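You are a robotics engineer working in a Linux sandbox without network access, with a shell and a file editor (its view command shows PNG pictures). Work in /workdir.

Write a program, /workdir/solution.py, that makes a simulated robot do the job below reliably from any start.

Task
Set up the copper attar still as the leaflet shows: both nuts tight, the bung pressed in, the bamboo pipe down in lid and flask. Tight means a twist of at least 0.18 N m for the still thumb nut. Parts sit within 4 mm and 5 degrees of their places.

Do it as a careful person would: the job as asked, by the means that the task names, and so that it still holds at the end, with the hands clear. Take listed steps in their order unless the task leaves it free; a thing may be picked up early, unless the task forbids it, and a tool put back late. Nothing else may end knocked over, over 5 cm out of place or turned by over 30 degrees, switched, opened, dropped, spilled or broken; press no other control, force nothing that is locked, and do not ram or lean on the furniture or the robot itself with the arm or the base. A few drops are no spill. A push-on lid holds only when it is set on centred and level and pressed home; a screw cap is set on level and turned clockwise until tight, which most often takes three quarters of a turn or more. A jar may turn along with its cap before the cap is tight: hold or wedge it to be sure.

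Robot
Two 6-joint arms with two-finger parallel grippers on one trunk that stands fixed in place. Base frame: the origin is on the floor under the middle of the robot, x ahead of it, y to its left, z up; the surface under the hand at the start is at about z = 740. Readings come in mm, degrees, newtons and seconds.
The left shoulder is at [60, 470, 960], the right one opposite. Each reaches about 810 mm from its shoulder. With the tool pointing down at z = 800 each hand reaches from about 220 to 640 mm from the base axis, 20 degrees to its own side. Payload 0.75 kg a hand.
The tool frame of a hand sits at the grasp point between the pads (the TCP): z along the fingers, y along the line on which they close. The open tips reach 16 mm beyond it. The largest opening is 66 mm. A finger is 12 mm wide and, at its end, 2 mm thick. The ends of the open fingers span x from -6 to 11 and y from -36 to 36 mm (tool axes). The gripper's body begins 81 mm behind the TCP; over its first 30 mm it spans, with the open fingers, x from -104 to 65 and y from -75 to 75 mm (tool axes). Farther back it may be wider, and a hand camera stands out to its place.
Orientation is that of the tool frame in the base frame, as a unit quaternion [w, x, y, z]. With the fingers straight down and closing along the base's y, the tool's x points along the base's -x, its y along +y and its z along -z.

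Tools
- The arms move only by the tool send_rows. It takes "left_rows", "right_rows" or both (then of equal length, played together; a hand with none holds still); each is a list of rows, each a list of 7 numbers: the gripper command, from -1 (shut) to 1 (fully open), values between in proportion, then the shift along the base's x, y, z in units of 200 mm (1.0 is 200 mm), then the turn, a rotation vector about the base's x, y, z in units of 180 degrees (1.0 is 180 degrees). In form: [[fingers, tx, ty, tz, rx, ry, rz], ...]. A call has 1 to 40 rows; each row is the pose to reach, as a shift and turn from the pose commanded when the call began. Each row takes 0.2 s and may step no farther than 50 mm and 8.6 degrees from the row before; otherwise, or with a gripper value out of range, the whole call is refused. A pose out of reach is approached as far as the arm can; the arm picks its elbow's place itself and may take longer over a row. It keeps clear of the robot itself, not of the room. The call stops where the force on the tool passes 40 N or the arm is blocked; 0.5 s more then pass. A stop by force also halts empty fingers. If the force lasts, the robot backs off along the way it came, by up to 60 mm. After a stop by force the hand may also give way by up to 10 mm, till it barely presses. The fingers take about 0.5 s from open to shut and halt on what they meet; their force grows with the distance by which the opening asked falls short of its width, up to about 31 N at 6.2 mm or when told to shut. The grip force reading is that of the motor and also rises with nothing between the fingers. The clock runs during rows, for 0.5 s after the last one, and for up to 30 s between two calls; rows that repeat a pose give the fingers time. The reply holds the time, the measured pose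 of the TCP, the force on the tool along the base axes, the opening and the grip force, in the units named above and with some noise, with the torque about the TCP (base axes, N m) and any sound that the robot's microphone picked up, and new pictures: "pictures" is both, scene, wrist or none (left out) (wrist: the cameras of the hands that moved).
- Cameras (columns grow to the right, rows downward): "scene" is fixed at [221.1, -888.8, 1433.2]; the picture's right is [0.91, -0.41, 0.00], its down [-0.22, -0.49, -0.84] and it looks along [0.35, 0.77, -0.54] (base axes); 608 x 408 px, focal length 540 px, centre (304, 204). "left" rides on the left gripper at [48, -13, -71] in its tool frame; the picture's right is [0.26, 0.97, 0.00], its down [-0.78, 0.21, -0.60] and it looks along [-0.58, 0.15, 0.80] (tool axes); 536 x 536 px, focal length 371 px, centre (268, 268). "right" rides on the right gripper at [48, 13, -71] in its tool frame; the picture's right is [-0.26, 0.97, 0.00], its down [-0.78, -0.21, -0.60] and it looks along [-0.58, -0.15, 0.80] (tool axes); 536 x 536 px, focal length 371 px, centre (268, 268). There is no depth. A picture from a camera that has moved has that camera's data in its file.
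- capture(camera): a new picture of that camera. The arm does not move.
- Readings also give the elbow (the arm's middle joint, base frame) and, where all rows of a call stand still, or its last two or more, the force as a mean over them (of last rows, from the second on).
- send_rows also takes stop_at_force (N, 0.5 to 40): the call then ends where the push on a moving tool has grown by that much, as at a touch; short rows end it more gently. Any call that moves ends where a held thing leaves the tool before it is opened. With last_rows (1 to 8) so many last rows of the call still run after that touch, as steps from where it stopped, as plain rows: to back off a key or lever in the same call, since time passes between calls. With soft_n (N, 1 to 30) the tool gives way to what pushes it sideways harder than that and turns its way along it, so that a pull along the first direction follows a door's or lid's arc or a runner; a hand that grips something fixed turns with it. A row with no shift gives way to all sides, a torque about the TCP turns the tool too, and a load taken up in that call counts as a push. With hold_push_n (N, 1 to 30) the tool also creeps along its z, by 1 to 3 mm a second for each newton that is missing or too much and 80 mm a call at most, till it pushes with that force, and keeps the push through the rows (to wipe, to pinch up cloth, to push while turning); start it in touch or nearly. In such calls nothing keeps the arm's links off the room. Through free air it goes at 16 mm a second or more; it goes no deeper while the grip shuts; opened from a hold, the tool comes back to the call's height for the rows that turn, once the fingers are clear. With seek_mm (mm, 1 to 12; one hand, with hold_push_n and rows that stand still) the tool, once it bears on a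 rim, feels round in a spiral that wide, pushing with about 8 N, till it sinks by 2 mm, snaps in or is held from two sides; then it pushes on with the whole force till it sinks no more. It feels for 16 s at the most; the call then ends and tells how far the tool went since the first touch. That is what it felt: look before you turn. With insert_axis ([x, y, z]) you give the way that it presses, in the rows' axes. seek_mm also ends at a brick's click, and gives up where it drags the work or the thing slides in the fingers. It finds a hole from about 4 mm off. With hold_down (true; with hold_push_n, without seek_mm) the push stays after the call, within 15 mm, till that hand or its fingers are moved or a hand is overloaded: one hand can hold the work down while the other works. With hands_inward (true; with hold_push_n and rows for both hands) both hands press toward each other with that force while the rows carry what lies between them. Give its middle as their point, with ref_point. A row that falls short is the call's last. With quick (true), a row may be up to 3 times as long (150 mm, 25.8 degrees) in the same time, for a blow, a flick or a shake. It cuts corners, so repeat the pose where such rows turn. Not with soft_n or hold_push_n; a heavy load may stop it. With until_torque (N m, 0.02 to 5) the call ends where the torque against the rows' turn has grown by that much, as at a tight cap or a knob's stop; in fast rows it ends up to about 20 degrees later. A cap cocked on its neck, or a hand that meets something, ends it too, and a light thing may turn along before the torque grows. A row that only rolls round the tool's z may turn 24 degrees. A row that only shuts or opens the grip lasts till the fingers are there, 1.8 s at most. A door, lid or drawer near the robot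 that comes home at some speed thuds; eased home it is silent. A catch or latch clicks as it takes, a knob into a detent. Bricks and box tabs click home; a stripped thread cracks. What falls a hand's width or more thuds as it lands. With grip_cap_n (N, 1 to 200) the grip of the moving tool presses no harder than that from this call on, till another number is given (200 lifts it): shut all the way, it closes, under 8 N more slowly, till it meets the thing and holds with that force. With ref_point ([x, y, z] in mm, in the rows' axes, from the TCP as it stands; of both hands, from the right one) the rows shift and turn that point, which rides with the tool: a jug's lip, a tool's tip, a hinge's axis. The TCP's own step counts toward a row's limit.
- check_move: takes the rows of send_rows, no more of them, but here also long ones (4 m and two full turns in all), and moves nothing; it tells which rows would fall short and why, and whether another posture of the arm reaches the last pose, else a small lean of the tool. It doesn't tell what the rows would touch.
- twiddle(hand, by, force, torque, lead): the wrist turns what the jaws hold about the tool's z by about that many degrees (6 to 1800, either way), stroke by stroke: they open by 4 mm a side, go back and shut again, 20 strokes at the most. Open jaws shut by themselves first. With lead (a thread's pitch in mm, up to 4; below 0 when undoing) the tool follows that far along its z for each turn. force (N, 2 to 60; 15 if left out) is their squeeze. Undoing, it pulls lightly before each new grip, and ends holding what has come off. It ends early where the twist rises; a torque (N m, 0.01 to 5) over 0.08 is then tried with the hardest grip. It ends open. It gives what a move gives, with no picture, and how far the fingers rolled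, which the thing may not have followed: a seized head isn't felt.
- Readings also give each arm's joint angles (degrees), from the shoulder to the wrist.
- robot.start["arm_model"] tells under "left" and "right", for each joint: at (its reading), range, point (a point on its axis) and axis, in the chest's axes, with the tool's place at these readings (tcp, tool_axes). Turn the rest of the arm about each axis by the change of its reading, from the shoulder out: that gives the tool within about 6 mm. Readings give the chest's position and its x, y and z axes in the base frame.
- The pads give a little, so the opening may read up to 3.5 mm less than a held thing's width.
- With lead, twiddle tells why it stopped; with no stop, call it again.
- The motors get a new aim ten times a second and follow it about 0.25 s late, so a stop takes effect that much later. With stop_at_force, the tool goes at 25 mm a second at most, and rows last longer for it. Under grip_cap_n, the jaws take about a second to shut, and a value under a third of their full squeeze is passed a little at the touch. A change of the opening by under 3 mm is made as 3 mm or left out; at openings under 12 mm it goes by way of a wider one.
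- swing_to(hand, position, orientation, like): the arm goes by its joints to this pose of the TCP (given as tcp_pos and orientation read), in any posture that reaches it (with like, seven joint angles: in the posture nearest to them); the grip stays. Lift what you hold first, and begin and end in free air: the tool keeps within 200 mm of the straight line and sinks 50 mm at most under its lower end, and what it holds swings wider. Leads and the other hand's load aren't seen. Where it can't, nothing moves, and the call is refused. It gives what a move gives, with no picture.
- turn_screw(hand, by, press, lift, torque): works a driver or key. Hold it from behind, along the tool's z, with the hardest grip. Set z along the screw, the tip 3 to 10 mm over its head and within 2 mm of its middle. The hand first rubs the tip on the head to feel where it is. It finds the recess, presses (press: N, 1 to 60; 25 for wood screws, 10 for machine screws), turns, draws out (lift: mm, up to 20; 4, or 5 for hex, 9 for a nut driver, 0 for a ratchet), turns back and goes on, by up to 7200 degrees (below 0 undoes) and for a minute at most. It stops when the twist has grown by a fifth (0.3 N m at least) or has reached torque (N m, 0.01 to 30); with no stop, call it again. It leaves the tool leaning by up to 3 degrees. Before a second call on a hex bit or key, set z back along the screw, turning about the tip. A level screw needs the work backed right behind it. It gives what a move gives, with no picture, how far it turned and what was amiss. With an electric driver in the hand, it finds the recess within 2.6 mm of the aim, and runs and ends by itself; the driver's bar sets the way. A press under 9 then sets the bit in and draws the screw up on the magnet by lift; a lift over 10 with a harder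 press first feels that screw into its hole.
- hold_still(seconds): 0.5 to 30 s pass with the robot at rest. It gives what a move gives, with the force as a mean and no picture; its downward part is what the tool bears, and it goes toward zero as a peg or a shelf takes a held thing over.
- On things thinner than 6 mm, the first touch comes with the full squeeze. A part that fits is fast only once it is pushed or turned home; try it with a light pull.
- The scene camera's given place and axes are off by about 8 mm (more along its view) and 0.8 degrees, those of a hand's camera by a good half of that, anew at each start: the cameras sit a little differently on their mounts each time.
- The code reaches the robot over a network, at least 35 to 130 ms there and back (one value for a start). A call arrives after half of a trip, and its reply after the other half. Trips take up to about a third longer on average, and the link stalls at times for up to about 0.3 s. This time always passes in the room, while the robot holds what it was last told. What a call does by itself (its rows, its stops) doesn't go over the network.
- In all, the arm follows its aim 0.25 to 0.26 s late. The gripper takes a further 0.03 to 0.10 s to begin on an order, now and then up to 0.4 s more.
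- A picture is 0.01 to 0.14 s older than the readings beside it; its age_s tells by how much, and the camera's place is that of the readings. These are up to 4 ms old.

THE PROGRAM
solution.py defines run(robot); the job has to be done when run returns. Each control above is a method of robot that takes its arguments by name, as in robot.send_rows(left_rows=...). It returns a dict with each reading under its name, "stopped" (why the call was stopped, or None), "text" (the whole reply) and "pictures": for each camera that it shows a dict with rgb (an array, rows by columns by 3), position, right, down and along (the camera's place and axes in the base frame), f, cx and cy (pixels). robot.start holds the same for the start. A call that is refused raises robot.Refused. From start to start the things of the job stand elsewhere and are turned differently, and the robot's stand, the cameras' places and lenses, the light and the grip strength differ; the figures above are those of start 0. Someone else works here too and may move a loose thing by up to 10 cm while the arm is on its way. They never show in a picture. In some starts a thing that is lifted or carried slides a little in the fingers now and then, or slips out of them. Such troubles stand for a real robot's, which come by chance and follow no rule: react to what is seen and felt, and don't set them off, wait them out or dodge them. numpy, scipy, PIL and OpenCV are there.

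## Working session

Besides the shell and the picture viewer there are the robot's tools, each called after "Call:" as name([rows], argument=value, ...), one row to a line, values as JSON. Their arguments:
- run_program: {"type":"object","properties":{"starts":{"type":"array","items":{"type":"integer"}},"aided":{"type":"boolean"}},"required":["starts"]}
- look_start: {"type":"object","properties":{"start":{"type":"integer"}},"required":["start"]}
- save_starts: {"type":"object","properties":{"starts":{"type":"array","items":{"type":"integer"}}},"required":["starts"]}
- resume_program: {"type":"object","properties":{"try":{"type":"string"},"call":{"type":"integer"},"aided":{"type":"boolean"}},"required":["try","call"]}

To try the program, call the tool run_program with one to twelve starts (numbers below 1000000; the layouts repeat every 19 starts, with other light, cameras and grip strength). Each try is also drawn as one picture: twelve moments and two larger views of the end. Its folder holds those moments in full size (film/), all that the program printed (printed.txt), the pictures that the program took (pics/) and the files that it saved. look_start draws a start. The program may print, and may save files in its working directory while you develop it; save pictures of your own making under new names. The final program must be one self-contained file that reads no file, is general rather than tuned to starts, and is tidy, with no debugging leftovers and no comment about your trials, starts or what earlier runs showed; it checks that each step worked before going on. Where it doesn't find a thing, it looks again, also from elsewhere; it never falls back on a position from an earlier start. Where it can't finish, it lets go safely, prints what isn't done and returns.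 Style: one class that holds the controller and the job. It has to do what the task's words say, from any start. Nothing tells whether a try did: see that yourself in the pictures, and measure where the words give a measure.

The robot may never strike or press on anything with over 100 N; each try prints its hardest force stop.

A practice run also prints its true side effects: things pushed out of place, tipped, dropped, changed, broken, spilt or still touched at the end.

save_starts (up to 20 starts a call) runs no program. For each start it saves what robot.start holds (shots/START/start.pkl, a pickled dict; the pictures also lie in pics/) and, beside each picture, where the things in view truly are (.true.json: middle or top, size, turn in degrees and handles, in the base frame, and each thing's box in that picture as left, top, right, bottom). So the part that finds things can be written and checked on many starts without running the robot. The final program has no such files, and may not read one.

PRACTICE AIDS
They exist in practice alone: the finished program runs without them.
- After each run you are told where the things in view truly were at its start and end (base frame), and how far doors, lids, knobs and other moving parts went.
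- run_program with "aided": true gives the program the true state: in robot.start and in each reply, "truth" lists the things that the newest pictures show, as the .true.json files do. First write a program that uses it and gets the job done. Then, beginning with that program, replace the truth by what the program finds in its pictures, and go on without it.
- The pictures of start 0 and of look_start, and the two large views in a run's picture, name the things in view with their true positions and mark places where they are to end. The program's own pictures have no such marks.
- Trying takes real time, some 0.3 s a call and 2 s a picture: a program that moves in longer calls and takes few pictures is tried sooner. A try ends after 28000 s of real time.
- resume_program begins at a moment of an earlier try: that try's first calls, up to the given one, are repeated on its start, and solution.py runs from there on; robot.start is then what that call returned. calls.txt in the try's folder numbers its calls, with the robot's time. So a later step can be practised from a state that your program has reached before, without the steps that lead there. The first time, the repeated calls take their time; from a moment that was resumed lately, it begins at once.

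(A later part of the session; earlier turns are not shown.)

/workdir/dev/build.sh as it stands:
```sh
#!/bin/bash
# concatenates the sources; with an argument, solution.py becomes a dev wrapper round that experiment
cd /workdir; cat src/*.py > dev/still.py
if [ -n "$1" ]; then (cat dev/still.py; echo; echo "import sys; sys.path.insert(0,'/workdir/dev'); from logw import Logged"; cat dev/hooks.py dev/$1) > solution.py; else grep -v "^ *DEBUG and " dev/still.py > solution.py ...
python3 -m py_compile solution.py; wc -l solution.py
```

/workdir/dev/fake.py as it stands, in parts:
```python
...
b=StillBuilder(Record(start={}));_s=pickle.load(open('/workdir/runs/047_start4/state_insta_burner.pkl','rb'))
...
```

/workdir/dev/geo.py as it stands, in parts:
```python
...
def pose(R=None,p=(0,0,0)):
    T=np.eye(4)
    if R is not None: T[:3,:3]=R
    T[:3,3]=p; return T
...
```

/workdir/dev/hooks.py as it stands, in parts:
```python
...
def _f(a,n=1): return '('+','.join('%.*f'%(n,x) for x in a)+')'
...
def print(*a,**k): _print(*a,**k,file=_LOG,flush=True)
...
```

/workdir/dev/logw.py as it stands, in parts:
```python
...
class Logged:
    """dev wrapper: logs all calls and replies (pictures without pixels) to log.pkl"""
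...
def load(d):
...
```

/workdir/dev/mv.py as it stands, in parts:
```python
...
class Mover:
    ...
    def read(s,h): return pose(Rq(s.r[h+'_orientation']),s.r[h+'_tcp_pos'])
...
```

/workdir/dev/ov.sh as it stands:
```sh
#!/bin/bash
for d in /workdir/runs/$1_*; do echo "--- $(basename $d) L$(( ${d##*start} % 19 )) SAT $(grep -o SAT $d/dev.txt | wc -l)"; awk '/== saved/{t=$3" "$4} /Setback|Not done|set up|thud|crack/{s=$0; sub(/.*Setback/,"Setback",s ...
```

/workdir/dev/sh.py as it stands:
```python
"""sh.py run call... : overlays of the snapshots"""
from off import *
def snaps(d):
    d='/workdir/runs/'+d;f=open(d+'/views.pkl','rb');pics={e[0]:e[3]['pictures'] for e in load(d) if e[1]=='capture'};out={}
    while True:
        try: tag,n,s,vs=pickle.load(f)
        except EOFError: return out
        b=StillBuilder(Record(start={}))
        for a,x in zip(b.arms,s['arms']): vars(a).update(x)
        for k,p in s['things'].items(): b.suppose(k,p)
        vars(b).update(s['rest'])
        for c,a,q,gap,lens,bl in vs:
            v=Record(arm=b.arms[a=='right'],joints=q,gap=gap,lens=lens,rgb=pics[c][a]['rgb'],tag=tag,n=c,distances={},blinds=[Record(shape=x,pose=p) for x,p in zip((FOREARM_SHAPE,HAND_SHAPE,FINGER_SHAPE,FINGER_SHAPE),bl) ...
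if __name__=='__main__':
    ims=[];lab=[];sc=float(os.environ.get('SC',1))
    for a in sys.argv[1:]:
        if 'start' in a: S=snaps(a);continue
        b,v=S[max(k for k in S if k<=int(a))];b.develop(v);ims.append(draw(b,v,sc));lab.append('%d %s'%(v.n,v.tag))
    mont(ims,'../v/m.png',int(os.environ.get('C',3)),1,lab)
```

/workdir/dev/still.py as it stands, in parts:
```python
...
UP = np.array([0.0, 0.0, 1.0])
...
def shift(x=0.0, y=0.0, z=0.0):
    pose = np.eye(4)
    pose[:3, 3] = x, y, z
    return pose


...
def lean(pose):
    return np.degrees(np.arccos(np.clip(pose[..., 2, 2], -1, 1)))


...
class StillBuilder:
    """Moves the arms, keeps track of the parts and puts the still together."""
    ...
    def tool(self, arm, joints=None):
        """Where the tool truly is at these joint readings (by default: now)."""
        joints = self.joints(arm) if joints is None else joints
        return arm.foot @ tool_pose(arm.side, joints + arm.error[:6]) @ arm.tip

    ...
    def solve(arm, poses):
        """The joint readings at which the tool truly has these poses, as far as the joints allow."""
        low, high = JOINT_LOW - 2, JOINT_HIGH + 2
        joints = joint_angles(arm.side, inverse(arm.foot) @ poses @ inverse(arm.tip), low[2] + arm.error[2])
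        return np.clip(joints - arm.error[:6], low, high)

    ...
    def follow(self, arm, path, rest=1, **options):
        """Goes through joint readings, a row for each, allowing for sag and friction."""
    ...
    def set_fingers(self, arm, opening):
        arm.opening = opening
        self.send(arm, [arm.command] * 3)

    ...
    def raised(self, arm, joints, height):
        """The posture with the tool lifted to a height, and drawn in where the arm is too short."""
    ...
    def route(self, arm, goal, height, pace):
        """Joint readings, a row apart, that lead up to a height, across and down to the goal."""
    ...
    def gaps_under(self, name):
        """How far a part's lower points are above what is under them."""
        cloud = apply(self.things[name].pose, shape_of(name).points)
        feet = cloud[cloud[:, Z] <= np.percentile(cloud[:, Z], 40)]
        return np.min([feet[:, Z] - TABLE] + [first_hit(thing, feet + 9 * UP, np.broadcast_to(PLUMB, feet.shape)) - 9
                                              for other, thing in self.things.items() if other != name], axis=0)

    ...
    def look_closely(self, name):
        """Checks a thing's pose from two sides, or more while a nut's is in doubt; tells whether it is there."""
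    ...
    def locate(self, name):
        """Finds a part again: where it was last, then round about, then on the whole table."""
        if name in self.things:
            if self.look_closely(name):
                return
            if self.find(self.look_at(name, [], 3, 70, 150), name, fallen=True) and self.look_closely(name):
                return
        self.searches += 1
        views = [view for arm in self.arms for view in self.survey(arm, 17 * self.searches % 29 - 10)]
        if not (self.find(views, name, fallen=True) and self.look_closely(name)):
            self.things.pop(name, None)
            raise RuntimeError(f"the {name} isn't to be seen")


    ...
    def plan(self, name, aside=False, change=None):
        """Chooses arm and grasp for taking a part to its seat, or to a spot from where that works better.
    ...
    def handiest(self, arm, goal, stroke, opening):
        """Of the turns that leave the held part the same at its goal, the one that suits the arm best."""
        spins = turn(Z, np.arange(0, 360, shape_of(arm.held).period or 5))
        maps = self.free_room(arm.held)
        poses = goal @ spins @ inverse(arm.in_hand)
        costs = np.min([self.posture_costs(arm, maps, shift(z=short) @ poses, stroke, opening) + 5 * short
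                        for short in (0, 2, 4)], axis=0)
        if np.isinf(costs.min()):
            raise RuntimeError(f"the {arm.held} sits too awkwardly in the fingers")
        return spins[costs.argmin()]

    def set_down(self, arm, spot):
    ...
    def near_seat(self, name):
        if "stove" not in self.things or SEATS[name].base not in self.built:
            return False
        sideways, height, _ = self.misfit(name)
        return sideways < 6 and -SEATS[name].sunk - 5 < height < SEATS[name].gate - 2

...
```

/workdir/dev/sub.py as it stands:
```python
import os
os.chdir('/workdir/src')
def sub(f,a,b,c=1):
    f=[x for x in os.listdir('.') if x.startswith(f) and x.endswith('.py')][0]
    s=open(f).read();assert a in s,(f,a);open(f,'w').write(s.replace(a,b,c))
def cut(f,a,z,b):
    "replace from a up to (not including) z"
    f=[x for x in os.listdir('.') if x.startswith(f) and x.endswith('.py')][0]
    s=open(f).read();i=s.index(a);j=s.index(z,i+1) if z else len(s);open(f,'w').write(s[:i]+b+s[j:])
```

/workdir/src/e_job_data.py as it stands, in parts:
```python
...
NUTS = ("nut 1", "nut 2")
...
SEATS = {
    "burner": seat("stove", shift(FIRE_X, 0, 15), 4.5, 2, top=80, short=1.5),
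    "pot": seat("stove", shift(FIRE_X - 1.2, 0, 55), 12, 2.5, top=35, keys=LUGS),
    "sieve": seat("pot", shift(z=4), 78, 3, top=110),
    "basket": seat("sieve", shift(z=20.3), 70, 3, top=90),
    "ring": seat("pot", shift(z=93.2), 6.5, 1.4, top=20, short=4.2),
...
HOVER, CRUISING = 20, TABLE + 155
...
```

```bash
cd /workdir; cat src/b_parts.py src/d_room.py
```

```text
# ---------------------------------------------------------------- the parts

COPPER, WOOD, YELLOW, PINK, BLUE, PALE, GREY, ANY = (1 << bit for bit in range(8))
UNSEEN, STEEL = 0, PALE | GREY
EDGE_STEP = 1.5
THIN = 4.0


def spaced(extent):
    """Fractions that put points along an edge of this extent."""
    count = max(1, int(extent / EDGE_STEP))
    return (np.arange(count)[:, None] + 0.5) / count


def edge_rows(points, tangent, face_a, face_b):
    return np.stack(np.broadcast_arrays(points, tangent, face_a, face_b), axis=1)


def turned(colour, profile, at=SAME):
    """A body of revolution; its (r, z) profile runs out along the bottom and up the outside."""
    starts = np.array(profile, float)
    ends = np.roll(starts, -1, axis=0)
    along, extent = unit(ends - starts), length(ends - starts)
    faces = np.c_[along[:, 1], -along[:, 0]]
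    edges, flanks = [], []
    for i, (radius, height) in enumerate(starts):
        under_thin_plate = faces[i - 1, 1] < -0.9 and faces[i, 0] > 0.99 and extent[i] < THIN
        if radius > 0 and not under_thin_plate:
            angle = 2 * np.pi * spaced(2 * np.pi * radius)
            out = np.c_[np.cos(angle), np.sin(angle), 0 * angle]
            sides = (out * face[0] + UP * face[1] for face in faces[[i - 1, i]])
            edges.append(edge_rows(out * radius + UP * height, np.cross(UP, out), *sides))
        if faces[i, 0] > 0.05:
            points = starts[i] + spaced(extent[i]) * (ends[i] - starts[i])
            flanks += [np.r_[point, faces[i]] for point in points]
    walls = [(a, b) for a, b in zip(starts, ends) if a[0] + b[0] > 0]
    return Record(colour=colour, at=at, edges=np.vstack(edges), flanks=np.array(flanks), walls=walls)


def tube(colour, inner, outer, bottom, top, at=SAME):
    return turned(colour, [(inner, bottom), (outer, bottom), (outer, top), (inner, top)], at)


def block(colour, x, y, z, at=SAME):
    bounds, axes, edges = np.sort(np.array([x, y, z], float)), np.eye(3), []
    size = bounds[:, 1] - bounds[:, 0]
    for axis, i, j in itertools.product(range(3), (0, 1), (0, 1)):
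        u, v = (axis + 1) % 3, (axis + 2) % 3
        points = bounds[:, 0] + size * (spaced(size[axis]) * axes[axis] + i * axes[u] + j * axes[v])
        if size[Z] >= THIN or points[0, Z] > bounds[Z, 1] - 0.01:
            edges.append(edge_rows(points, axes[axis], axes[u] * (2 * i - 1), axes[v] * (2 * j - 1)))
    return Record(colour=colour, at=at, edges=np.vstack(edges), walls=None, bounds=bounds)


def solid(period, *pieces):
    """A part made of pieces; it looks the same after a turn by period (0: any turn)."""
    edges = np.vstack([p.edges @ p.at[:3, :3].T + np.outer([1, 0, 0, 0], p.at[:3, 3]) for p in pieces])
    colours = np.concatenate([np.full(len(p.edges), p.colour, np.uint8) for p in pieces])
    points = edges[:, 0]
    middle = (points.min(axis=0) + points.max(axis=0)) / 2
    return Record(period=period, pieces=pieces, edges=edges, colours=colours, points=points,
                  sharp=(edges[:, 2] * edges[:, 3]).sum(axis=1) < 0.65,
                  middle=middle, radius=length(points - middle).max())


def cane(start, end, cut_off=False):
    """A length of bamboo between two (x, z) points, with round ends unless its start is cut off."""
    run = np.subtract(end, start)
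    cap = np.array([(0, -8), (4, -6.9), (6.9, -4), (8, 0)])
    profile = np.vstack([[(0, 0), (8, 0)] if cut_off else cap, cap[::-1] * (1, -1) + (0, length(run))])
    return turned(YELLOW, profile, shift(start[0], 0, start[1]) @ turn(Y, np.degrees(np.arctan2(*run))))


PLATE, FIRE_X, TUB_X, STUD_Y, LEG_X = 14.0, -85.0, 90.0, 73.0, 87.5
BOTH = (1, -1)
SHAPES = dict(
    stove=solid(
        360, block(ANY, (-170, 170), (-85, 85), (0, 14)),
        turned(COPPER, [(63.8, 14), (76, 14), (76, 93), (73.8, 95), (65.2, 95), (63.5, 93)], shift(FIRE_X)),
        tube(ANY, 24, 27.5, 14, 19.3, shift(FIRE_X)), tube(COPPER, 53.8, 59.8, 14, 20.7, shift(TUB_X))),
    leaflet=solid(
        360, block(PALE, (-210, 210), (0, 299), (-2, 0), shift(0, -96, 1) @ turn(X, 62))),
    pot=solid(
        180, turned(COPPER, [(0, 0), (36, 0), (48.6, 8.8), (56.8, 21), (59.4, 38), (58.3, 54), (54.3, 69.6),
                             (48.4, 83), (48.4, 90), (62, 90), (62, 93.2), (48.7, 93.2), (48.9, 99.6),
                             (46, 99.6), (46, 82), (55, 54), (54, 21), (33, 3), (0, 3)]),
        *(tube(STEEL, 0, 3, 93.2, 121, shift(y=s * STUD_Y)) for s in BOTH),
        *(block(YELLOW, (-11, 11), (61 * s, 84 * s), (90, 93.2)) for s in BOTH),
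        *(block(YELLOW | WOOD | COPPER, (-10, 10), (58 * s, 82 * s), (29.1, 33)) for s in BOTH)),
    lid=solid(
        180, turned(COPPER, [(10.5, 0), (62, 0), (62, 3), (46.8, 3), (41, 12.9), (27, 24.6), (13, 29.2),
                             (13, 52), (10.5, 52)]),
        *(block(YELLOW, (-11, 11), (61 * s, 85.5 * s), (0, 3)) for s in BOTH),
        *(tube(YELLOW, 0, 4, 2.9, 3.05, shift(y=s * STUD_Y)) for s in BOTH)),
    tub=solid(0, turned(BLUE, [(0, 0), (51.4, 0), (60, 64), (56.7, 64), (48.7, 4), (30, 4), (30, 10.5),
                               (27, 10.5), (27, 4), (0, 4)])),
    flask=solid(0, turned(COPPER, [(0, 0), (24.2, 0), (24.5, 9.3), (35.1, 21), (40.7, 36.3), (41, 49.7),
                                   (35.4, 66.8), (14.7, 87.6), (14.7, 120.8), (16.5, 122), (16.7, 125.2),
                                   (11.5, 125.2), (11.5, 20), (0, 20)])),
    basket=solid(
        0, tube(YELLOW | WOOD | PINK, 37.6, 40, 0, 42), tube(YELLOW | WOOD, 6.1, 9.5, 0, 60),
        tube(PINK, 9.5, 37.6, 33, 36)),
    ring=solid(0, turned(PALE, [(52.5, 0), (58.7, 0), (61, 2.3), (61, 5.7), (58.7, 8), (52.5, 8),
                                (50.2, 5.7), (50.2, 2.3)])),
    rack=solid(
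        360, block(WOOD, (-110, 110), (-25, 25), (0, 10)),
        block(WOOD, (-18, 18), (-18, 18), (10, 84), shift(-LEG_X)),
        block(WOOD, (-18, 18), (-18, 18), (10, 27.5), shift(LEG_X))),
    pipe=solid(
        360, cane((-LEG_X, 56), (-LEG_X, 98), True), cane((-LEG_X, 98), (-77.5, 106.1)),
        cane((-77.5, 106.1), (80, 77)), cane((80, 77), (LEG_X, 68)), cane((LEG_X, 0), (LEG_X, 68), True)),
    sieve=solid(
        0, tube(UNSEEN, 0, 30, 0, 18), tube(STEEL, 0, 42.2, 18, 20.3),
        turned(STEEL, [(0, 20.3), (4.8, 20.3), (4.8, 85), (2.3, 91), (0, 91)])),
    holder=solid(
        180, block(WOOD, (-50, 50), (-22, 22), (0, 12)),
        *(tube(ANY, 0, 2, 12, 20, shift(28 * s)) for s in BOTH)),
    burner=solid(
        0, turned(YELLOW, [(0, 0), (21.5, 0), (22, 16.6), (8.8, 20.8), (8.8, 29.5), (0, 29.5)]),
        tube(ANY, 0, 3.1, 29.5, 34)),
    bung=solid(0, turned(WOOD, [(8.8, 0), (10.8, 0), (11.4, 12), (17, 12), (17, 24), (10.6, 24), (8.8, 21.3)])),
    nut=solid(0, turned(YELLOW, [(2.9, 0), (6.2, 0), (6.2, 6.6), (12.4, 6.6), (12.4, 16), (2.9, 16)])))


def shape_of(name):
    return SHAPES[name.split()[0]]


def resting(shape, attitude):
    """The pose in which a part with this attitude touches a level surface, with its middle over the origin."""
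    return shift(*-apply(attitude, shape.middle)[:2], -apply(attitude, shape.points)[:, Z].min()) @ attitude


def tipped_attitudes(shape):
    """The ways in which a part can lie on the table when it doesn't stand upright."""
    headings, attitudes = turn(Z, np.arange(0, 360, shape.period or 15)), []
    for spin in turn(Z, [60, 90, 120] if shape.period == 180 else [0]):
        hull = cv2.convexHull(apply(spin, shape.points)[:, 1:].astype(np.float32))
        corners = cv2.approxPolyDP(hull, shape.radius / 20, True)[:, 0]
        for side in np.roll(corners, -1, axis=0) - corners:
            angle = np.degrees(np.arctan2(side[1], side[0])) % 360
            if length(side) > 0.5 * shape.radius and 20 < angle < (340 if shape.period == 360 else 190):
                attitudes += list(headings @ resting(shape, turn(X, -angle) @ spin))
    return attitudes


def wall_distances(walls, origin, ray):
    """For each wall of a turned piece, how far the rays go till they cross it (nan: never)."""
    rr, ro, oo = ((a[:, :2] * b[:, :2]).sum(axis=1) for a, b in ((ray, ray), (ray, origin), (origin, origin)))
    for (r0, z0), (r1, z1) in walls:
        if z0 == z1:
            way = (z0 - origin[:, Z]) / ray[:, Z]
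            square = oo + 2 * way * ro + way * way * rr
            yield np.where((square - r0 * r0) * (square - r1 * r1) < 0, way, np.nan)
            continue
        slope = (r1 - r0) / (z1 - z0)
        radius, growth = r0 + slope * (origin[:, Z] - z0), slope * ray[:, Z]
        a, b, c = rr - growth ** 2, ro - radius * growth, oo - radius ** 2
        root = np.sqrt(b * b - a * c)
        for way in ((-b - root) / a, (-b + root) / a):
            height = origin[:, Z] + way * ray[:, Z]
            yield np.where((height - z0) * (height - z1) < 0, way, np.nan)


def first_hit(thing, origins, rays, skin=0.4):
    """How far unit rays go till they meet a thing."""
    ways = np.full(len(origins), np.inf)
    to_middle = apply(thing.pose, thing.shape.middle) - origins
    ahead = np.maximum((to_middle * rays).sum(axis=1), 0)
    near = np.flatnonzero(length(to_middle) ** 2 - ahead ** 2 < thing.shape.radius ** 2)
    for piece in thing.shape.pieces if len(near) else ():
        frame = thing.pose @ piece.at
        origin, ray = (origins[near] - frame[:3, 3]) @ frame[:3, :3], rays[near] @ frame[:3, :3]
        with np.errstate(all="ignore"):
            if piece.walls:
                hits = np.array(list(wall_distances(piece.walls, origin, ray)))
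            else:
                slabs = (piece.bounds.T[:, None] - origin) / ray
                hits = np.array([slabs.min(axis=0).max(axis=1), slabs.max(axis=0).min(axis=1)])
                hits[:, ~(hits[0] < hits[1])] = np.nan
            ways[near] = np.minimum(ways[near], np.where(hits > skin, hits, np.inf).min(axis=0))
    return ways


def outline(shape, eye):
    """The edges that show from an eye: points, tangents, outward directions, colours, silhouette flags."""
    points, tangents, face_a, face_b = shape.edges.transpose(1, 0, 2)
    front_a, front_b = ((face * (eye - points)).sum(axis=1) > 0 for face in (face_a, face_b))
    rim = front_a != front_b
    keep = (rim | (shape.sharp & front_a)) & (shape.colours != UNSEEN)
    found = [(points[keep], tangents[keep], (face_a + face_b)[keep], shape.colours[keep], rim[keep])]
    for piece, side in itertools.product(shape.pieces, BOTH):
        if not piece.walls or piece.colour == UNSEEN:
            continue
        local = apply(inverse(piece.at), eye)
        r, z, out_r, out_z = piece.flanks.T
        cosine = (r + out_z * (z - local[Z]) / out_r) / max(length(local[:2]), 1e-6)
        keep = abs(cosine) < 0.97
        angle = np.arctan2(local[Y], local[X]) + side * np.arccos(np.clip(cosine, -1, 1))
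        radial = np.c_[np.cos(angle), np.sin(angle)]
        at, along, out = (np.c_[radial * a[:, None], b][keep] @ piece.at[:3, :3].T
                          for a, b in ((r, z), (-out_z, out_r), (out_r, out_z)))
        found.append((at + piece.at[:3, 3], along, out,
                      np.full(len(at), piece.colour, np.uint8), np.ones(len(at), bool)))
    return [np.concatenate(column) for column in zip(*found)]


# ---------------------------------------------------------------- free room

CELL = 2.0
MAP_CORNER, MAP_CELLS = np.array([-100.0, -900.0]), np.array([560, 900])
MARGINS = (0, 2, 4, 6, 10, 16)
STAND_EDGE = np.array([178, 0, 836])


def box_points(x, y, z, step):
    """Points all over a box's surface."""
    ticks = [np.linspace(low, high, 2 + int((high - low) / step)) for low, high in (x, y, z)]
    grid = np.stack(np.meshgrid(*ticks, indexing="ij"), axis=-1)
    surface = np.ones(grid.shape[:3], bool)
    surface[1:-1, 1:-1, 1:-1] = False
    return grid[surface]


def body_blocks(side):
    """The gripper's rail, housing, bracket, wrist and camera, in the tool frame."""
    boxes = (((-24, 16), (-75, 75), (-111, -80)), ((-36, 30), (-52, 52), (-111, -83)),
             ((-95, -35), (-42, 42), (-140, -89)), ((-106, -95), (-42, 42), (-140, -100)),
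             ((-42, 42), (-42, 42), (-240, -111)))
    lens = turn(Z, -15 * side) @ shift(49.7, 0, -71) @ turn(Y, -37)
    return [*(block(UNSEEN, *box) for box in boxes), block(UNSEEN, (-8, 8), (-8, 8), (-20, -3), lens)]


def body_points(side):
    return np.vstack([apply(piece.at, box_points(*piece.bounds, 12)) for piece in body_blocks(side)])


HAND_SHAPE = solid(360, *body_blocks(1), body_blocks(-1)[-1])
FOREARM_SHAPE = solid(0, tube(UNSEEN, 0, 55, -FOREARM, 30))
FINGER_SHAPE = solid(360, *(block(UNSEEN, (-4 - 0.35 * back, 9 + 0.22 * back), (0.1 * back, 5 + 0.45 * back),
                                  (16 - back, 8 - back)) for back in range(0, 80, 8)))


def finger_points(gap):
    points = []
    for z in range(16, -72, -3):
        x0, x1, y0, y1 = (np.interp(-z, *np.array([(-s[0], s[k]) for s in FINGER]).T) for k in (1, 2, 3, 4))
        points += itertools.product(np.linspace(x0, x1, 4), np.linspace(y0, y1, 3) + gap / 2, [z])
    return np.vstack([points, np.multiply(points, (1, -1, 1))])


def map_cells(points):
    cells = np.clip(((points[..., :2] - MAP_CORNER) / CELL + 0.5).astype(int), 0, MAP_CELLS - 1)
    return cells[..., 0], cells[..., 1]


def height_maps(things):
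    """The height of everything on the table, widened by each of the margins."""
    heights = np.full(MAP_CELLS, TABLE, np.float32)
    heights[:map_cells(STAND_EDGE)[X]] = STAND_EDGE[Z]
    for side in BOTH:
        cv2.circle(heights, [int(c) for c in map_cells(shoulder(side))[::-1]], int(85 / CELL), TABLE + 160, -1)
    for thing in things:
        points = apply(thing.pose, thing.shape.points)
        ticks = [CELL * np.arange(points[:, k].min() // CELL, points[:, k].max() / CELL) for k in (X, Y)]
        tops = np.stack(np.meshgrid(*ticks, TABLE + 500), axis=-1).reshape(-1, 3)
        tops[:, Z] -= first_hit(thing, tops, np.broadcast_to(PLUMB, tops.shape))
        points = np.vstack([points, tops])
        np.maximum.at(heights, map_cells(points), points[:, Z])
    kernels = (cv2.getStructuringElement(cv2.MORPH_ELLIPSE, (2 * int(m / CELL) + 1,) * 2) for m in MARGINS)
    return [cv2.dilate(heights, kernel) for kernel in kernels]


def distance_from(things):
    """A map of how far each spot is from what is surely table: all that lies between the things on it."""
    points = np.vstack([apply(thing.pose, thing.shape.points) for thing in things])
    hull = cv2.convexHull(np.stack(map_cells(points)[::-1], axis=-1).astype(np.int32))
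    return CELL * cv2.distanceTransform(cv2.fillConvexPoly(np.ones(MAP_CELLS, np.uint8), hull, 0), cv2.DIST_L2, 5)


def carried(poses, points):
    """Points of the tool frame at each of several tool poses."""
    return points @ poses[:, :3, :3].transpose(0, 2, 1) + poses[:, None, :3, 3]


def clearance(maps, clouds, upward=True):
    """For each cloud of points, the widest margin that it keeps (-2: it grazes something; -4: it hits it)."""
    cells = map_cells(clouds)
    kept = np.where((clouds[..., Z] > maps[0][cells] - 3).all(axis=1), -2, -4)
    for margin, heights in zip(MARGINS, maps):
        kept[(clouds[..., Z] > heights[cells] + margin * upward).all(axis=1)] = margin
    return kept


def forearm_points(poses, joints):
    """Points along the underside of the forearm, for each pose."""
    frames = turn(Z, joints[:, 0]) @ turn(Y, joints[:, 1] + joints[:, 2])
    frames[:, :3, 3] = poses[:, :3, 3] - HAND * poses[:, :3, 2]
    return carried(frames, np.array([(35, y, -z) for y in (-30, -10, 10, 30) for z in range(40, 300, 20)]))


def joint_room(joints):
    """How far the joints stay from the nearest of their limits."""
    return np.minimum(joints - JOINT_LOW, JOINT_HIGH - joints).min(axis=-1)
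```

```bash
cd /workdir/dev; python3 - <<'E'
from sub import *
sub('g_','''        """Finds a part again: where it was last, then round about, then on the whole table."""
        if name in self.things:
            if self.look_closely(name):''','''        """Finds a part again: where it was last or straight under that, then round about, then on the whole table."""
        if name in self.things:
            fall = self.gaps_under(name).min()
            if fall > 6 and not self.near_seat(name):
                self.things[name].pose = shift(z=-fall) @ self.things[name].pose
            if self.look_closely(name):''')
sub('h_','''        """Of the turns that leave the held part the same at its goal, the one that suits the arm best."""''','''        """Of the turns that leave the held part the same at its goal, the one that suits the arm and tips it least."""''')
sub('h_','''        if np.isinf(costs.min()):
            raise RuntimeError(f"the {arm.held} sits too awkwardly in the fingers")
        return spins[costs.argmin()]''','''        if np.isinf(costs.min()):
            raise RuntimeError(f"the {arm.held} sits too awkwardly in the fingers")
        midway = np.array([self.tool(arm, (arm.aim + joints) / 2) for joints in self.solve(arm, poses)])
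        return spins[(costs + (lean(midway @ arm.in_hand) / 25) ** 2).argmin()]''')
E
ls ../runs | cut -d_ -f1 | uniq -c | tr '\n' ' '; echo; grep -h "Setback" ../runs/0[45]*/dev.txt ../runs/060*/dev.txt ../runs/057*/printed.txt | sed 's/.*Setback/Setback/' | sed 's/[0-9.]\+/N/g' | sort | uniq -c | sort -rn | head -30; df -h /workdir | tail -1
```

```text
      1 002       1 003       1 004       1 005       4 006       1 007       1 008       2 009       1 010       4 012       2 013       1 014       1 015       2 016       2 017       1 018       1 019       1 020       1 021       1 022       1 023       1 024       1 025       1 026       1 027       1 028       1 029       1 030       1 031       1 032       1 033       1 034       1 035       1 036       1 037       1 038       1 039       1 040       1 041       1 042       1 043       1 044       4 045       1 046      12 047       1 048      12 049       9 050       3 051       9 052       9 053       1 054       9 055       9 056       9 057       9 058       4 059       4 060 
     36 Setback: the left arm stopped: stopped in row N (left hand): the held thing left the tool; the commanded pose is now the measured oneN
     22 Setback: the nut N isn't where it wasN
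     15 Setback: no grasp takes the nut N to its placeN
     11 Setback: the right arm stopped: stopped in row N (right hand): the held thing left the tool; the commanded pose is now the measured oneN
     10 Setback: no grasp takes the burner to its placeN
      9 Setback: the nut N isn't in the fingersN
      7 Setback: the pot isn't to be seenN
      7 Setback: the burner isn't to be seenN
      6 Setback: the left arm stopped: stopped in row N (left hand): the force on the tool passed its limit at N N (the readings are from after the stop); the commanded pose is now the measured oneN
      6 Setback: the burner isn't where it wasN
      5 Setback: the nut N hasn't stayed in its seatN
      5 Setback: the lid isn't where it wasN
      4 Setback: the flask isn't where it wasN
      4 Setback: the basket isn't to be seenN
      3 Setback: the ring hasn't stayed in its seatN
      3 Setback: the pipe hasn't stayed in its seatN
      3 Setback: the nut N isn't down and tight on the lidN
      3 Setback: the flask sits too awkwardly in the fingersN
      3 Setback: the burner hasn't stayed in its seatN
      3 Setback: no grasp takes the sieve to its placeN
      2 Setback: the tub isn't where it wasN
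      2 Setback: the tub hasn't stayed in its seatN
      2 Setback: the sieve isn't where it wasN
      2 Setback: the sieve isn't to be seenN
      2 Setback: the sieve hasn't stayed in its seatN
      2 Setback: the pot hasn't stayed in its seatN
      2 Setback: the pot doesn't sit straight in the stoveN
      2 Setback: the pot doesn't go into its seatN
      2 Setback: the lid hasn't stayed in its seatN
      2 Setback: the flask hasn't stayed in its seatN
/dev/vda        252G   17G   65G  20% /
```

```bash
cd /workdir/dev; timeout 500 python3 tilt.py 050 052 054 056 058 | cut -c1-260
```

```text
insta_burner 45 >30: 1 [(109, '052_72#121'), (8, '058_183#76'), (8, '056_126#75'), (8, '056_122#113'), (8, '050_57#76')] slips [5]
insta_pot 41 >30: 1 [(37, '052_72#270'), (14, '056_129#190'), (12, '052_72#376'), (12, '052_72#241'), (12, '050_72#230')] slips []
insta_sieve 41 >30: 0 [(23, '050_72#335'), (16, '058_173#189'), (9, '052_72#462'), (8, '058_179#211'), (7, '056_122#218')] slips [0, 0]
insta_basket 38 >30: 0 [(15, '058_167#320'), (15, '056_129#361'), (15, '052_72#517'), (15, '052_110#311'), (12, '058_178#243')] slips [0]
insta_ring 45 >30: 5 [(55, '052_96#297'), (47, '052_72#601'), (47, '052_110#400'), (46, '058_167#407'), (46, '056_129#446')] slips [0]
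insta_lid 37 >30: 4 [(63, '058_167#493'), (63, '056_129#568'), (62, '052_72#691'), (61, '052_110#480'), (12, '058_167#552')] slips [1, 1, 1]
insta_nut 1 39 >30: 3 [(93, '052_103#565'), (85, '052_103#530'), (44, '050_57#373'), (14, '058_181#363'), (14, '056_143#412')] slips [0]
insta_nut 2 39 >30: 9 [(95, '058_155#491'), (92, '058_174#519'), (72, '050_57#441'), (64, '052_99#578'), (62, '052_96#485')] slips [0]
centr_pot 41 >30: 0 [(3, '058_181#1086'), (3, '056_143#972'), (3, '056_128#816'), (3, '052_110#1100'), (3, '052_106#977')] slips []
insta_tub 39 >30: 0 [(25, '058_167#1238'), (25, '056_129#1172'), (25, '052_72#1352'), (21, '058_167#1271'), (21, '052_96#917')] slips [1, 1]
insta_flask 40 >30: 3 [(106, '052_72#1524'), (49, '052_100#887'), (47, '052_100#940'), (24, '056_128#994'), (23, '050_71#1105')] slips [2, 0]
insta_bung 33 >30: 0 [(15, '056_122#1119'), (15, '050_75#1297'), (14, '058_179#1197'), (14, '058_173#995'), (13, '050_71#1157')] slips []
line__flask 17 >30: 0 [(17, '054_110#28'), (1, '058_167#1478'), (1, '058_166#1400'), (1, '056_129#1461'), (1, '056_129#1425')] slips []
insta_pipe 35 >30: 5 [(51, '058_167#1514'), (51, '056_129#1500'), (51, '054_110#69'), (50, '052_72#1699'), (50, '052_110#1467')] slips []
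clamp_lid 3 >30: 0 [(3, '050_86#754'), (2, '050_75#983'), (1, '050_75#715')] slips []
fetch_nut 2 4 >30: 0 [(8, '052_108#86'), (3, '056_122#85'), (3, '052_103#84'), (2, '058_179#89')] slips []
```

```bash
cd /workdir/dev; cat > slipwhere.py <<'E'
import pickle,glob,sys,re,numpy as np,os
for f in sorted(sum((glob.glob('/workdir/runs/%s_*/log.pkl'%a) for a in sys.argv[1:]),[])):
    if 'left the tool' not in open(f.replace('log.pkl','dev.txt')).read(): continue
    steps=[(int(n),t) for t,n in re.findall(r'== saved (.*) call (\d+)',open(f.replace('log.pkl','dev.txt')).read())]
    F=open(f,'rb');held={}
    while True:
        try: n,name,kw,r=pickle.load(F)
        except Exception: break
        for a in('left','right'):
            if name=='send_rows' and a+'_rows' in kw:
                p=np.array(r[a+'_tcp_pos']);shut=kw[a+'_rows'][-1][0]<-.99
                if shut and a not in held: held[a]=[p,r['time_s'],n]
                if a in held:
                    slip='left the tool' in (r['stopped'] or '')
                    if slip or not shut:
                        h=held.pop(a)
                        if slip: print(f.split('/')[-2],([t for m,t in steps if m<=n] or ['?'])[-1],a,'dz %.0f dxy %.0f dt %.1f calls %d'%(p[2]-h[0][2],np.linalg.norm((p-h[0])[:2]),r['time_s']-h[1],n-h[2]))
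E
timeout 500 python3 slipwhere.py 047 049 050 052 053 055 056 058 060
```

```text
049_start47 insta_lid left dz 158 dxy 20 dt 6.2 calls 2
050_start67 insta_sieve left dz 43 dxy 2 dt 2.9 calls 1
050_start67 insta_sieve left dz 115 dxy 2 dt 4.9 calls 2
050_start71 insta_ring left dz 135 dxy 6 dt 4.9 calls 2
050_start94 insta_basket left dz 125 dxy 4 dt 4.9 calls 2
052_start103 insta_nut 1 left dz 40 dxy 1 dt 3.2 calls 1
052_start110 insta_tub right dz 45 dxy 3 dt 3.0 calls 1
052_start72 insta_burner left dz 157 dxy 286 dt 12.1 calls 4
052_start72 insta_flask left dz 156 dxy 1 dt 5.5 calls 2
052_start97 insta_lid left dz 35 dxy 4 dt 2.4 calls 1
052_start97 insta_nut 2 left dz 23 dxy 2 dt 2.1 calls 1
053_start110 insta_ring right dz 42 dxy 1 dt 2.9 calls 1
053_start114 insta_nut 1 right dz 150 dxy 7 dt 5.2 calls 3
053_start72 insta_ring right dz 181 dxy 2 dt 5.6 calls 2
055_start123 insta_pipe right dz 26 dxy 1 dt 2.2 calls 1
055_start124 clamp_lid left dz 3 dxy 11 dt 22.2 calls 21
056_start129 insta_lid left dz 98 dxy 12 dt 4.6 calls 2
058_start166 insta_tub right dz 135 dxy 2 dt 4.9 calls 2
058_start166 insta_flask right dz 42 dxy 2 dt 3.2 calls 1
058_start174 insta_lid left dz 43 dxy 4 dt 2.9 calls 1
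060_start167 insta_burner right dz 132 dxy 179 dt 7.8 calls 2
060_start169 insta_pot left dz 158 dxy 11 dt 5.5 calls 2
```

```bash
cd /workdir/dev; cat > x_drop.py <<'E'
import os
ATTEMPTS=6
_s=int(os.getcwd().split('start')[1]) if 'start' in os.getcwd() else 0
_rng=np.random.default_rng(_s)
_DROPS=[{'pipe','pot','tub'},{'pipe','lid','flask','sieve'},{'pipe','tub','bung','basket'},{'pipe','pot','ring','bung'},{'pipe','lid','tub','burner'},
        {'pipe','sieve','flask'},{'pipe','pot','lid','tub'},{'pipe','basket','bung','tub'},{'pipe','pot','sieve','flask'}][_s%9]
_PI=StillBuilder.put_in
def _put_in(b,name,plan):
    if name in _DROPS:
        _DROPS.discard(name);arm=plan.arm;T=b.tool(arm,arm.aim)
        up=max(CRUISING-b.things[name].pose[2,3],20)*_rng.uniform(.5,1)
        b.follow(arm,b.route(arm,b.raised(arm,arm.aim,T[2,3]+up),0,24))
        q=arm.aim+np.r_[0,0,0,_rng.normal(size=3)*(5,5,8)]
        b.follow(arm,[(arm.aim+q)/2,q]);b.set_fingers(arm,66);arm.held=None;print(' FORCED DROP',name,_f(b.things[name].pose[:3,3],0),'lean %.0f'%lean(b.things[name].pose))
        raise RuntimeError('forced drop')
    _PI(b,name,plan)
StillBuilder.put_in=_put_in
def clamp(b,n,a): pass
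def centre(b,n,a): pass
StillBuilder.clamp=clamp;StillBuilder.centre=centre
_PE=StillBuilder.persist
def _pe(b,step,name):
    if step.__name__=='install' and (SEATS[name].base not in b.built or name in (*NUTS,'pipe') and 'lid' not in b.built): return True
    if step.__name__ in('press_home','line_up') and not {'bung','lid'}<=set(b.built): return True
    if step.__name__=='install' and name in NUTS: return True
    r=_PE(b,step,name)
    if not r: print('\nGAVE UP',step.__name__,name)
    return True
StillBuilder.persist=_pe
def run(robot):
    StillBuilder(Logged(robot)).run()
E
cd /workdir; bash dev/build.sh x_drop.py; cd dev; cat fake.py | head -60; timeout 550 python3 fake.py 2>&1 | tail -5
```

```text
2277 solution.py
"a kinematic stand-in for the robot, to catch slips of the pen"
from sh import *
import still
class Fake:
    class Refused(Exception): pass
    def __init__(s,b): s.n=0;s.b=b;s.cmd={a.name:a.command.copy() for a in b.arms};s.gap={a.name:66. for a in b.arms}
    def r(s):
        s.n+=1;o=dict(stopped=None,text='',time_s=0,heard='snap')
        for a in s.b.arms:
            q=joint_angles(a.side,s.cmd[a.name]);sag,fr=servo_lag(q);P=tool_pose(a.side,q+sag-fr*a.slack);n=a.name
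            w=a.plan.hold.width-1.5 if a.plan else 0
            o.update({n+'_tcp_pos':P[:3,3],n+'_orientation':Rotation.from_matrix(P[:3,:3]).as_quat()[[3,0,1,2]],n+'_wrist_force':[0,0,0],n+'_mean force':[0,0,0],
              n+'_torque':[0,0,0.4*any(6<t.turns and not s.b.is_tight(k) for k,t in s.b.threads.items())],n+'_finger_gap':24 if abs(s.gap[n]-18)<.01 else max(s.gap[n],w)})
        return o
    def send_rows(s,**k):
        for n in s.cmd:
            if n+'_rows' in k:
                r=np.array(k[n+'_rows'][-1]);s.gap[n]=33*(r[0]+1);s.cmd[n]=about(s.cmd[n][:3,3],motion(r[1:]*np.repeat([200,180],3)))@s.cmd[n]
        return s.r()
    def swing_to(s,hand,position,orientation):
        P=shift(*position);P[:3,:3]=Rotation.from_quat(np.array(orientation)[[1,2,3,0]]).as_matrix();s.cmd[hand]=P;return s.r()
b=StillBuilder(Record(start={}));_s=pickle.load(open('/workdir/runs/047_start4/state_insta_burner.pkl','rb'))
for a,x in zip(b.arms,_s['arms']): vars(a).update(x)
for k,p in _s['things'].items(): b.suppose(k,p)
b.outlying=distance_from([t for n,t in b.things.items() if n!='leaflet'])
b.robot=Fake(b);b.reply=b.robot.r();rng=np.random.default_rng(1);still.DEBUG=False
b.photograph=lambda arm:Record(arm=arm,joints=b.joints(arm))
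def refit(views,names,spread,frame=None):
    n=names[0]
    if n in SEATS and not any(a.held==n for a in b.arms) and b.misfit(n)[0]<8: b.things[n].pose=shift(*rng.normal(size=2)*(.3+1.5*(n in('lid','flask') and 'nut 2' in b.built and n in b.built)))@b.seat_pose(n)@turn(Z,heading(inverse(b.seat_pose(n))@b.things[n].pose))
    return .9
b.refit=refit;b.best_pose=lambda *a,**k:.9
for m in ('nudge','install','clamp','centre','line_up'):
    def w(f):
        def g(*a): print(f.__name__,a[0],flush=True);return f(*a)
        g.__name__=f.__name__;return g
    setattr(b,m,w(getattr(b,m)))
_l=b.lower
def low(arm,goal,*a):
    try: return _l(arm,goal,*a)
    except RuntimeError:
        import traceback;traceback.print_stack(limit=3);print(a[0],np.round(b.solve(arm,goal)),np.round(b.joints(arm)),arm.trim);raise
b.lower=low
b.find_attitude=lambda *a:(.9,.5);b.edges_in=lambda *a:Record(count=99)
b.credibility=lambda *a:1;b.get_ready=lambda *a:None
b.run();b.feel_for_hole(b.arms[0]);b.nudge('tub',b.along_stove(np.ones(2)),0);b.nudge('lid',shift(1),4,LUGS);print(b.robot.n)
install pipe
The still is set up.
nudge tub
nudge lid
921
```

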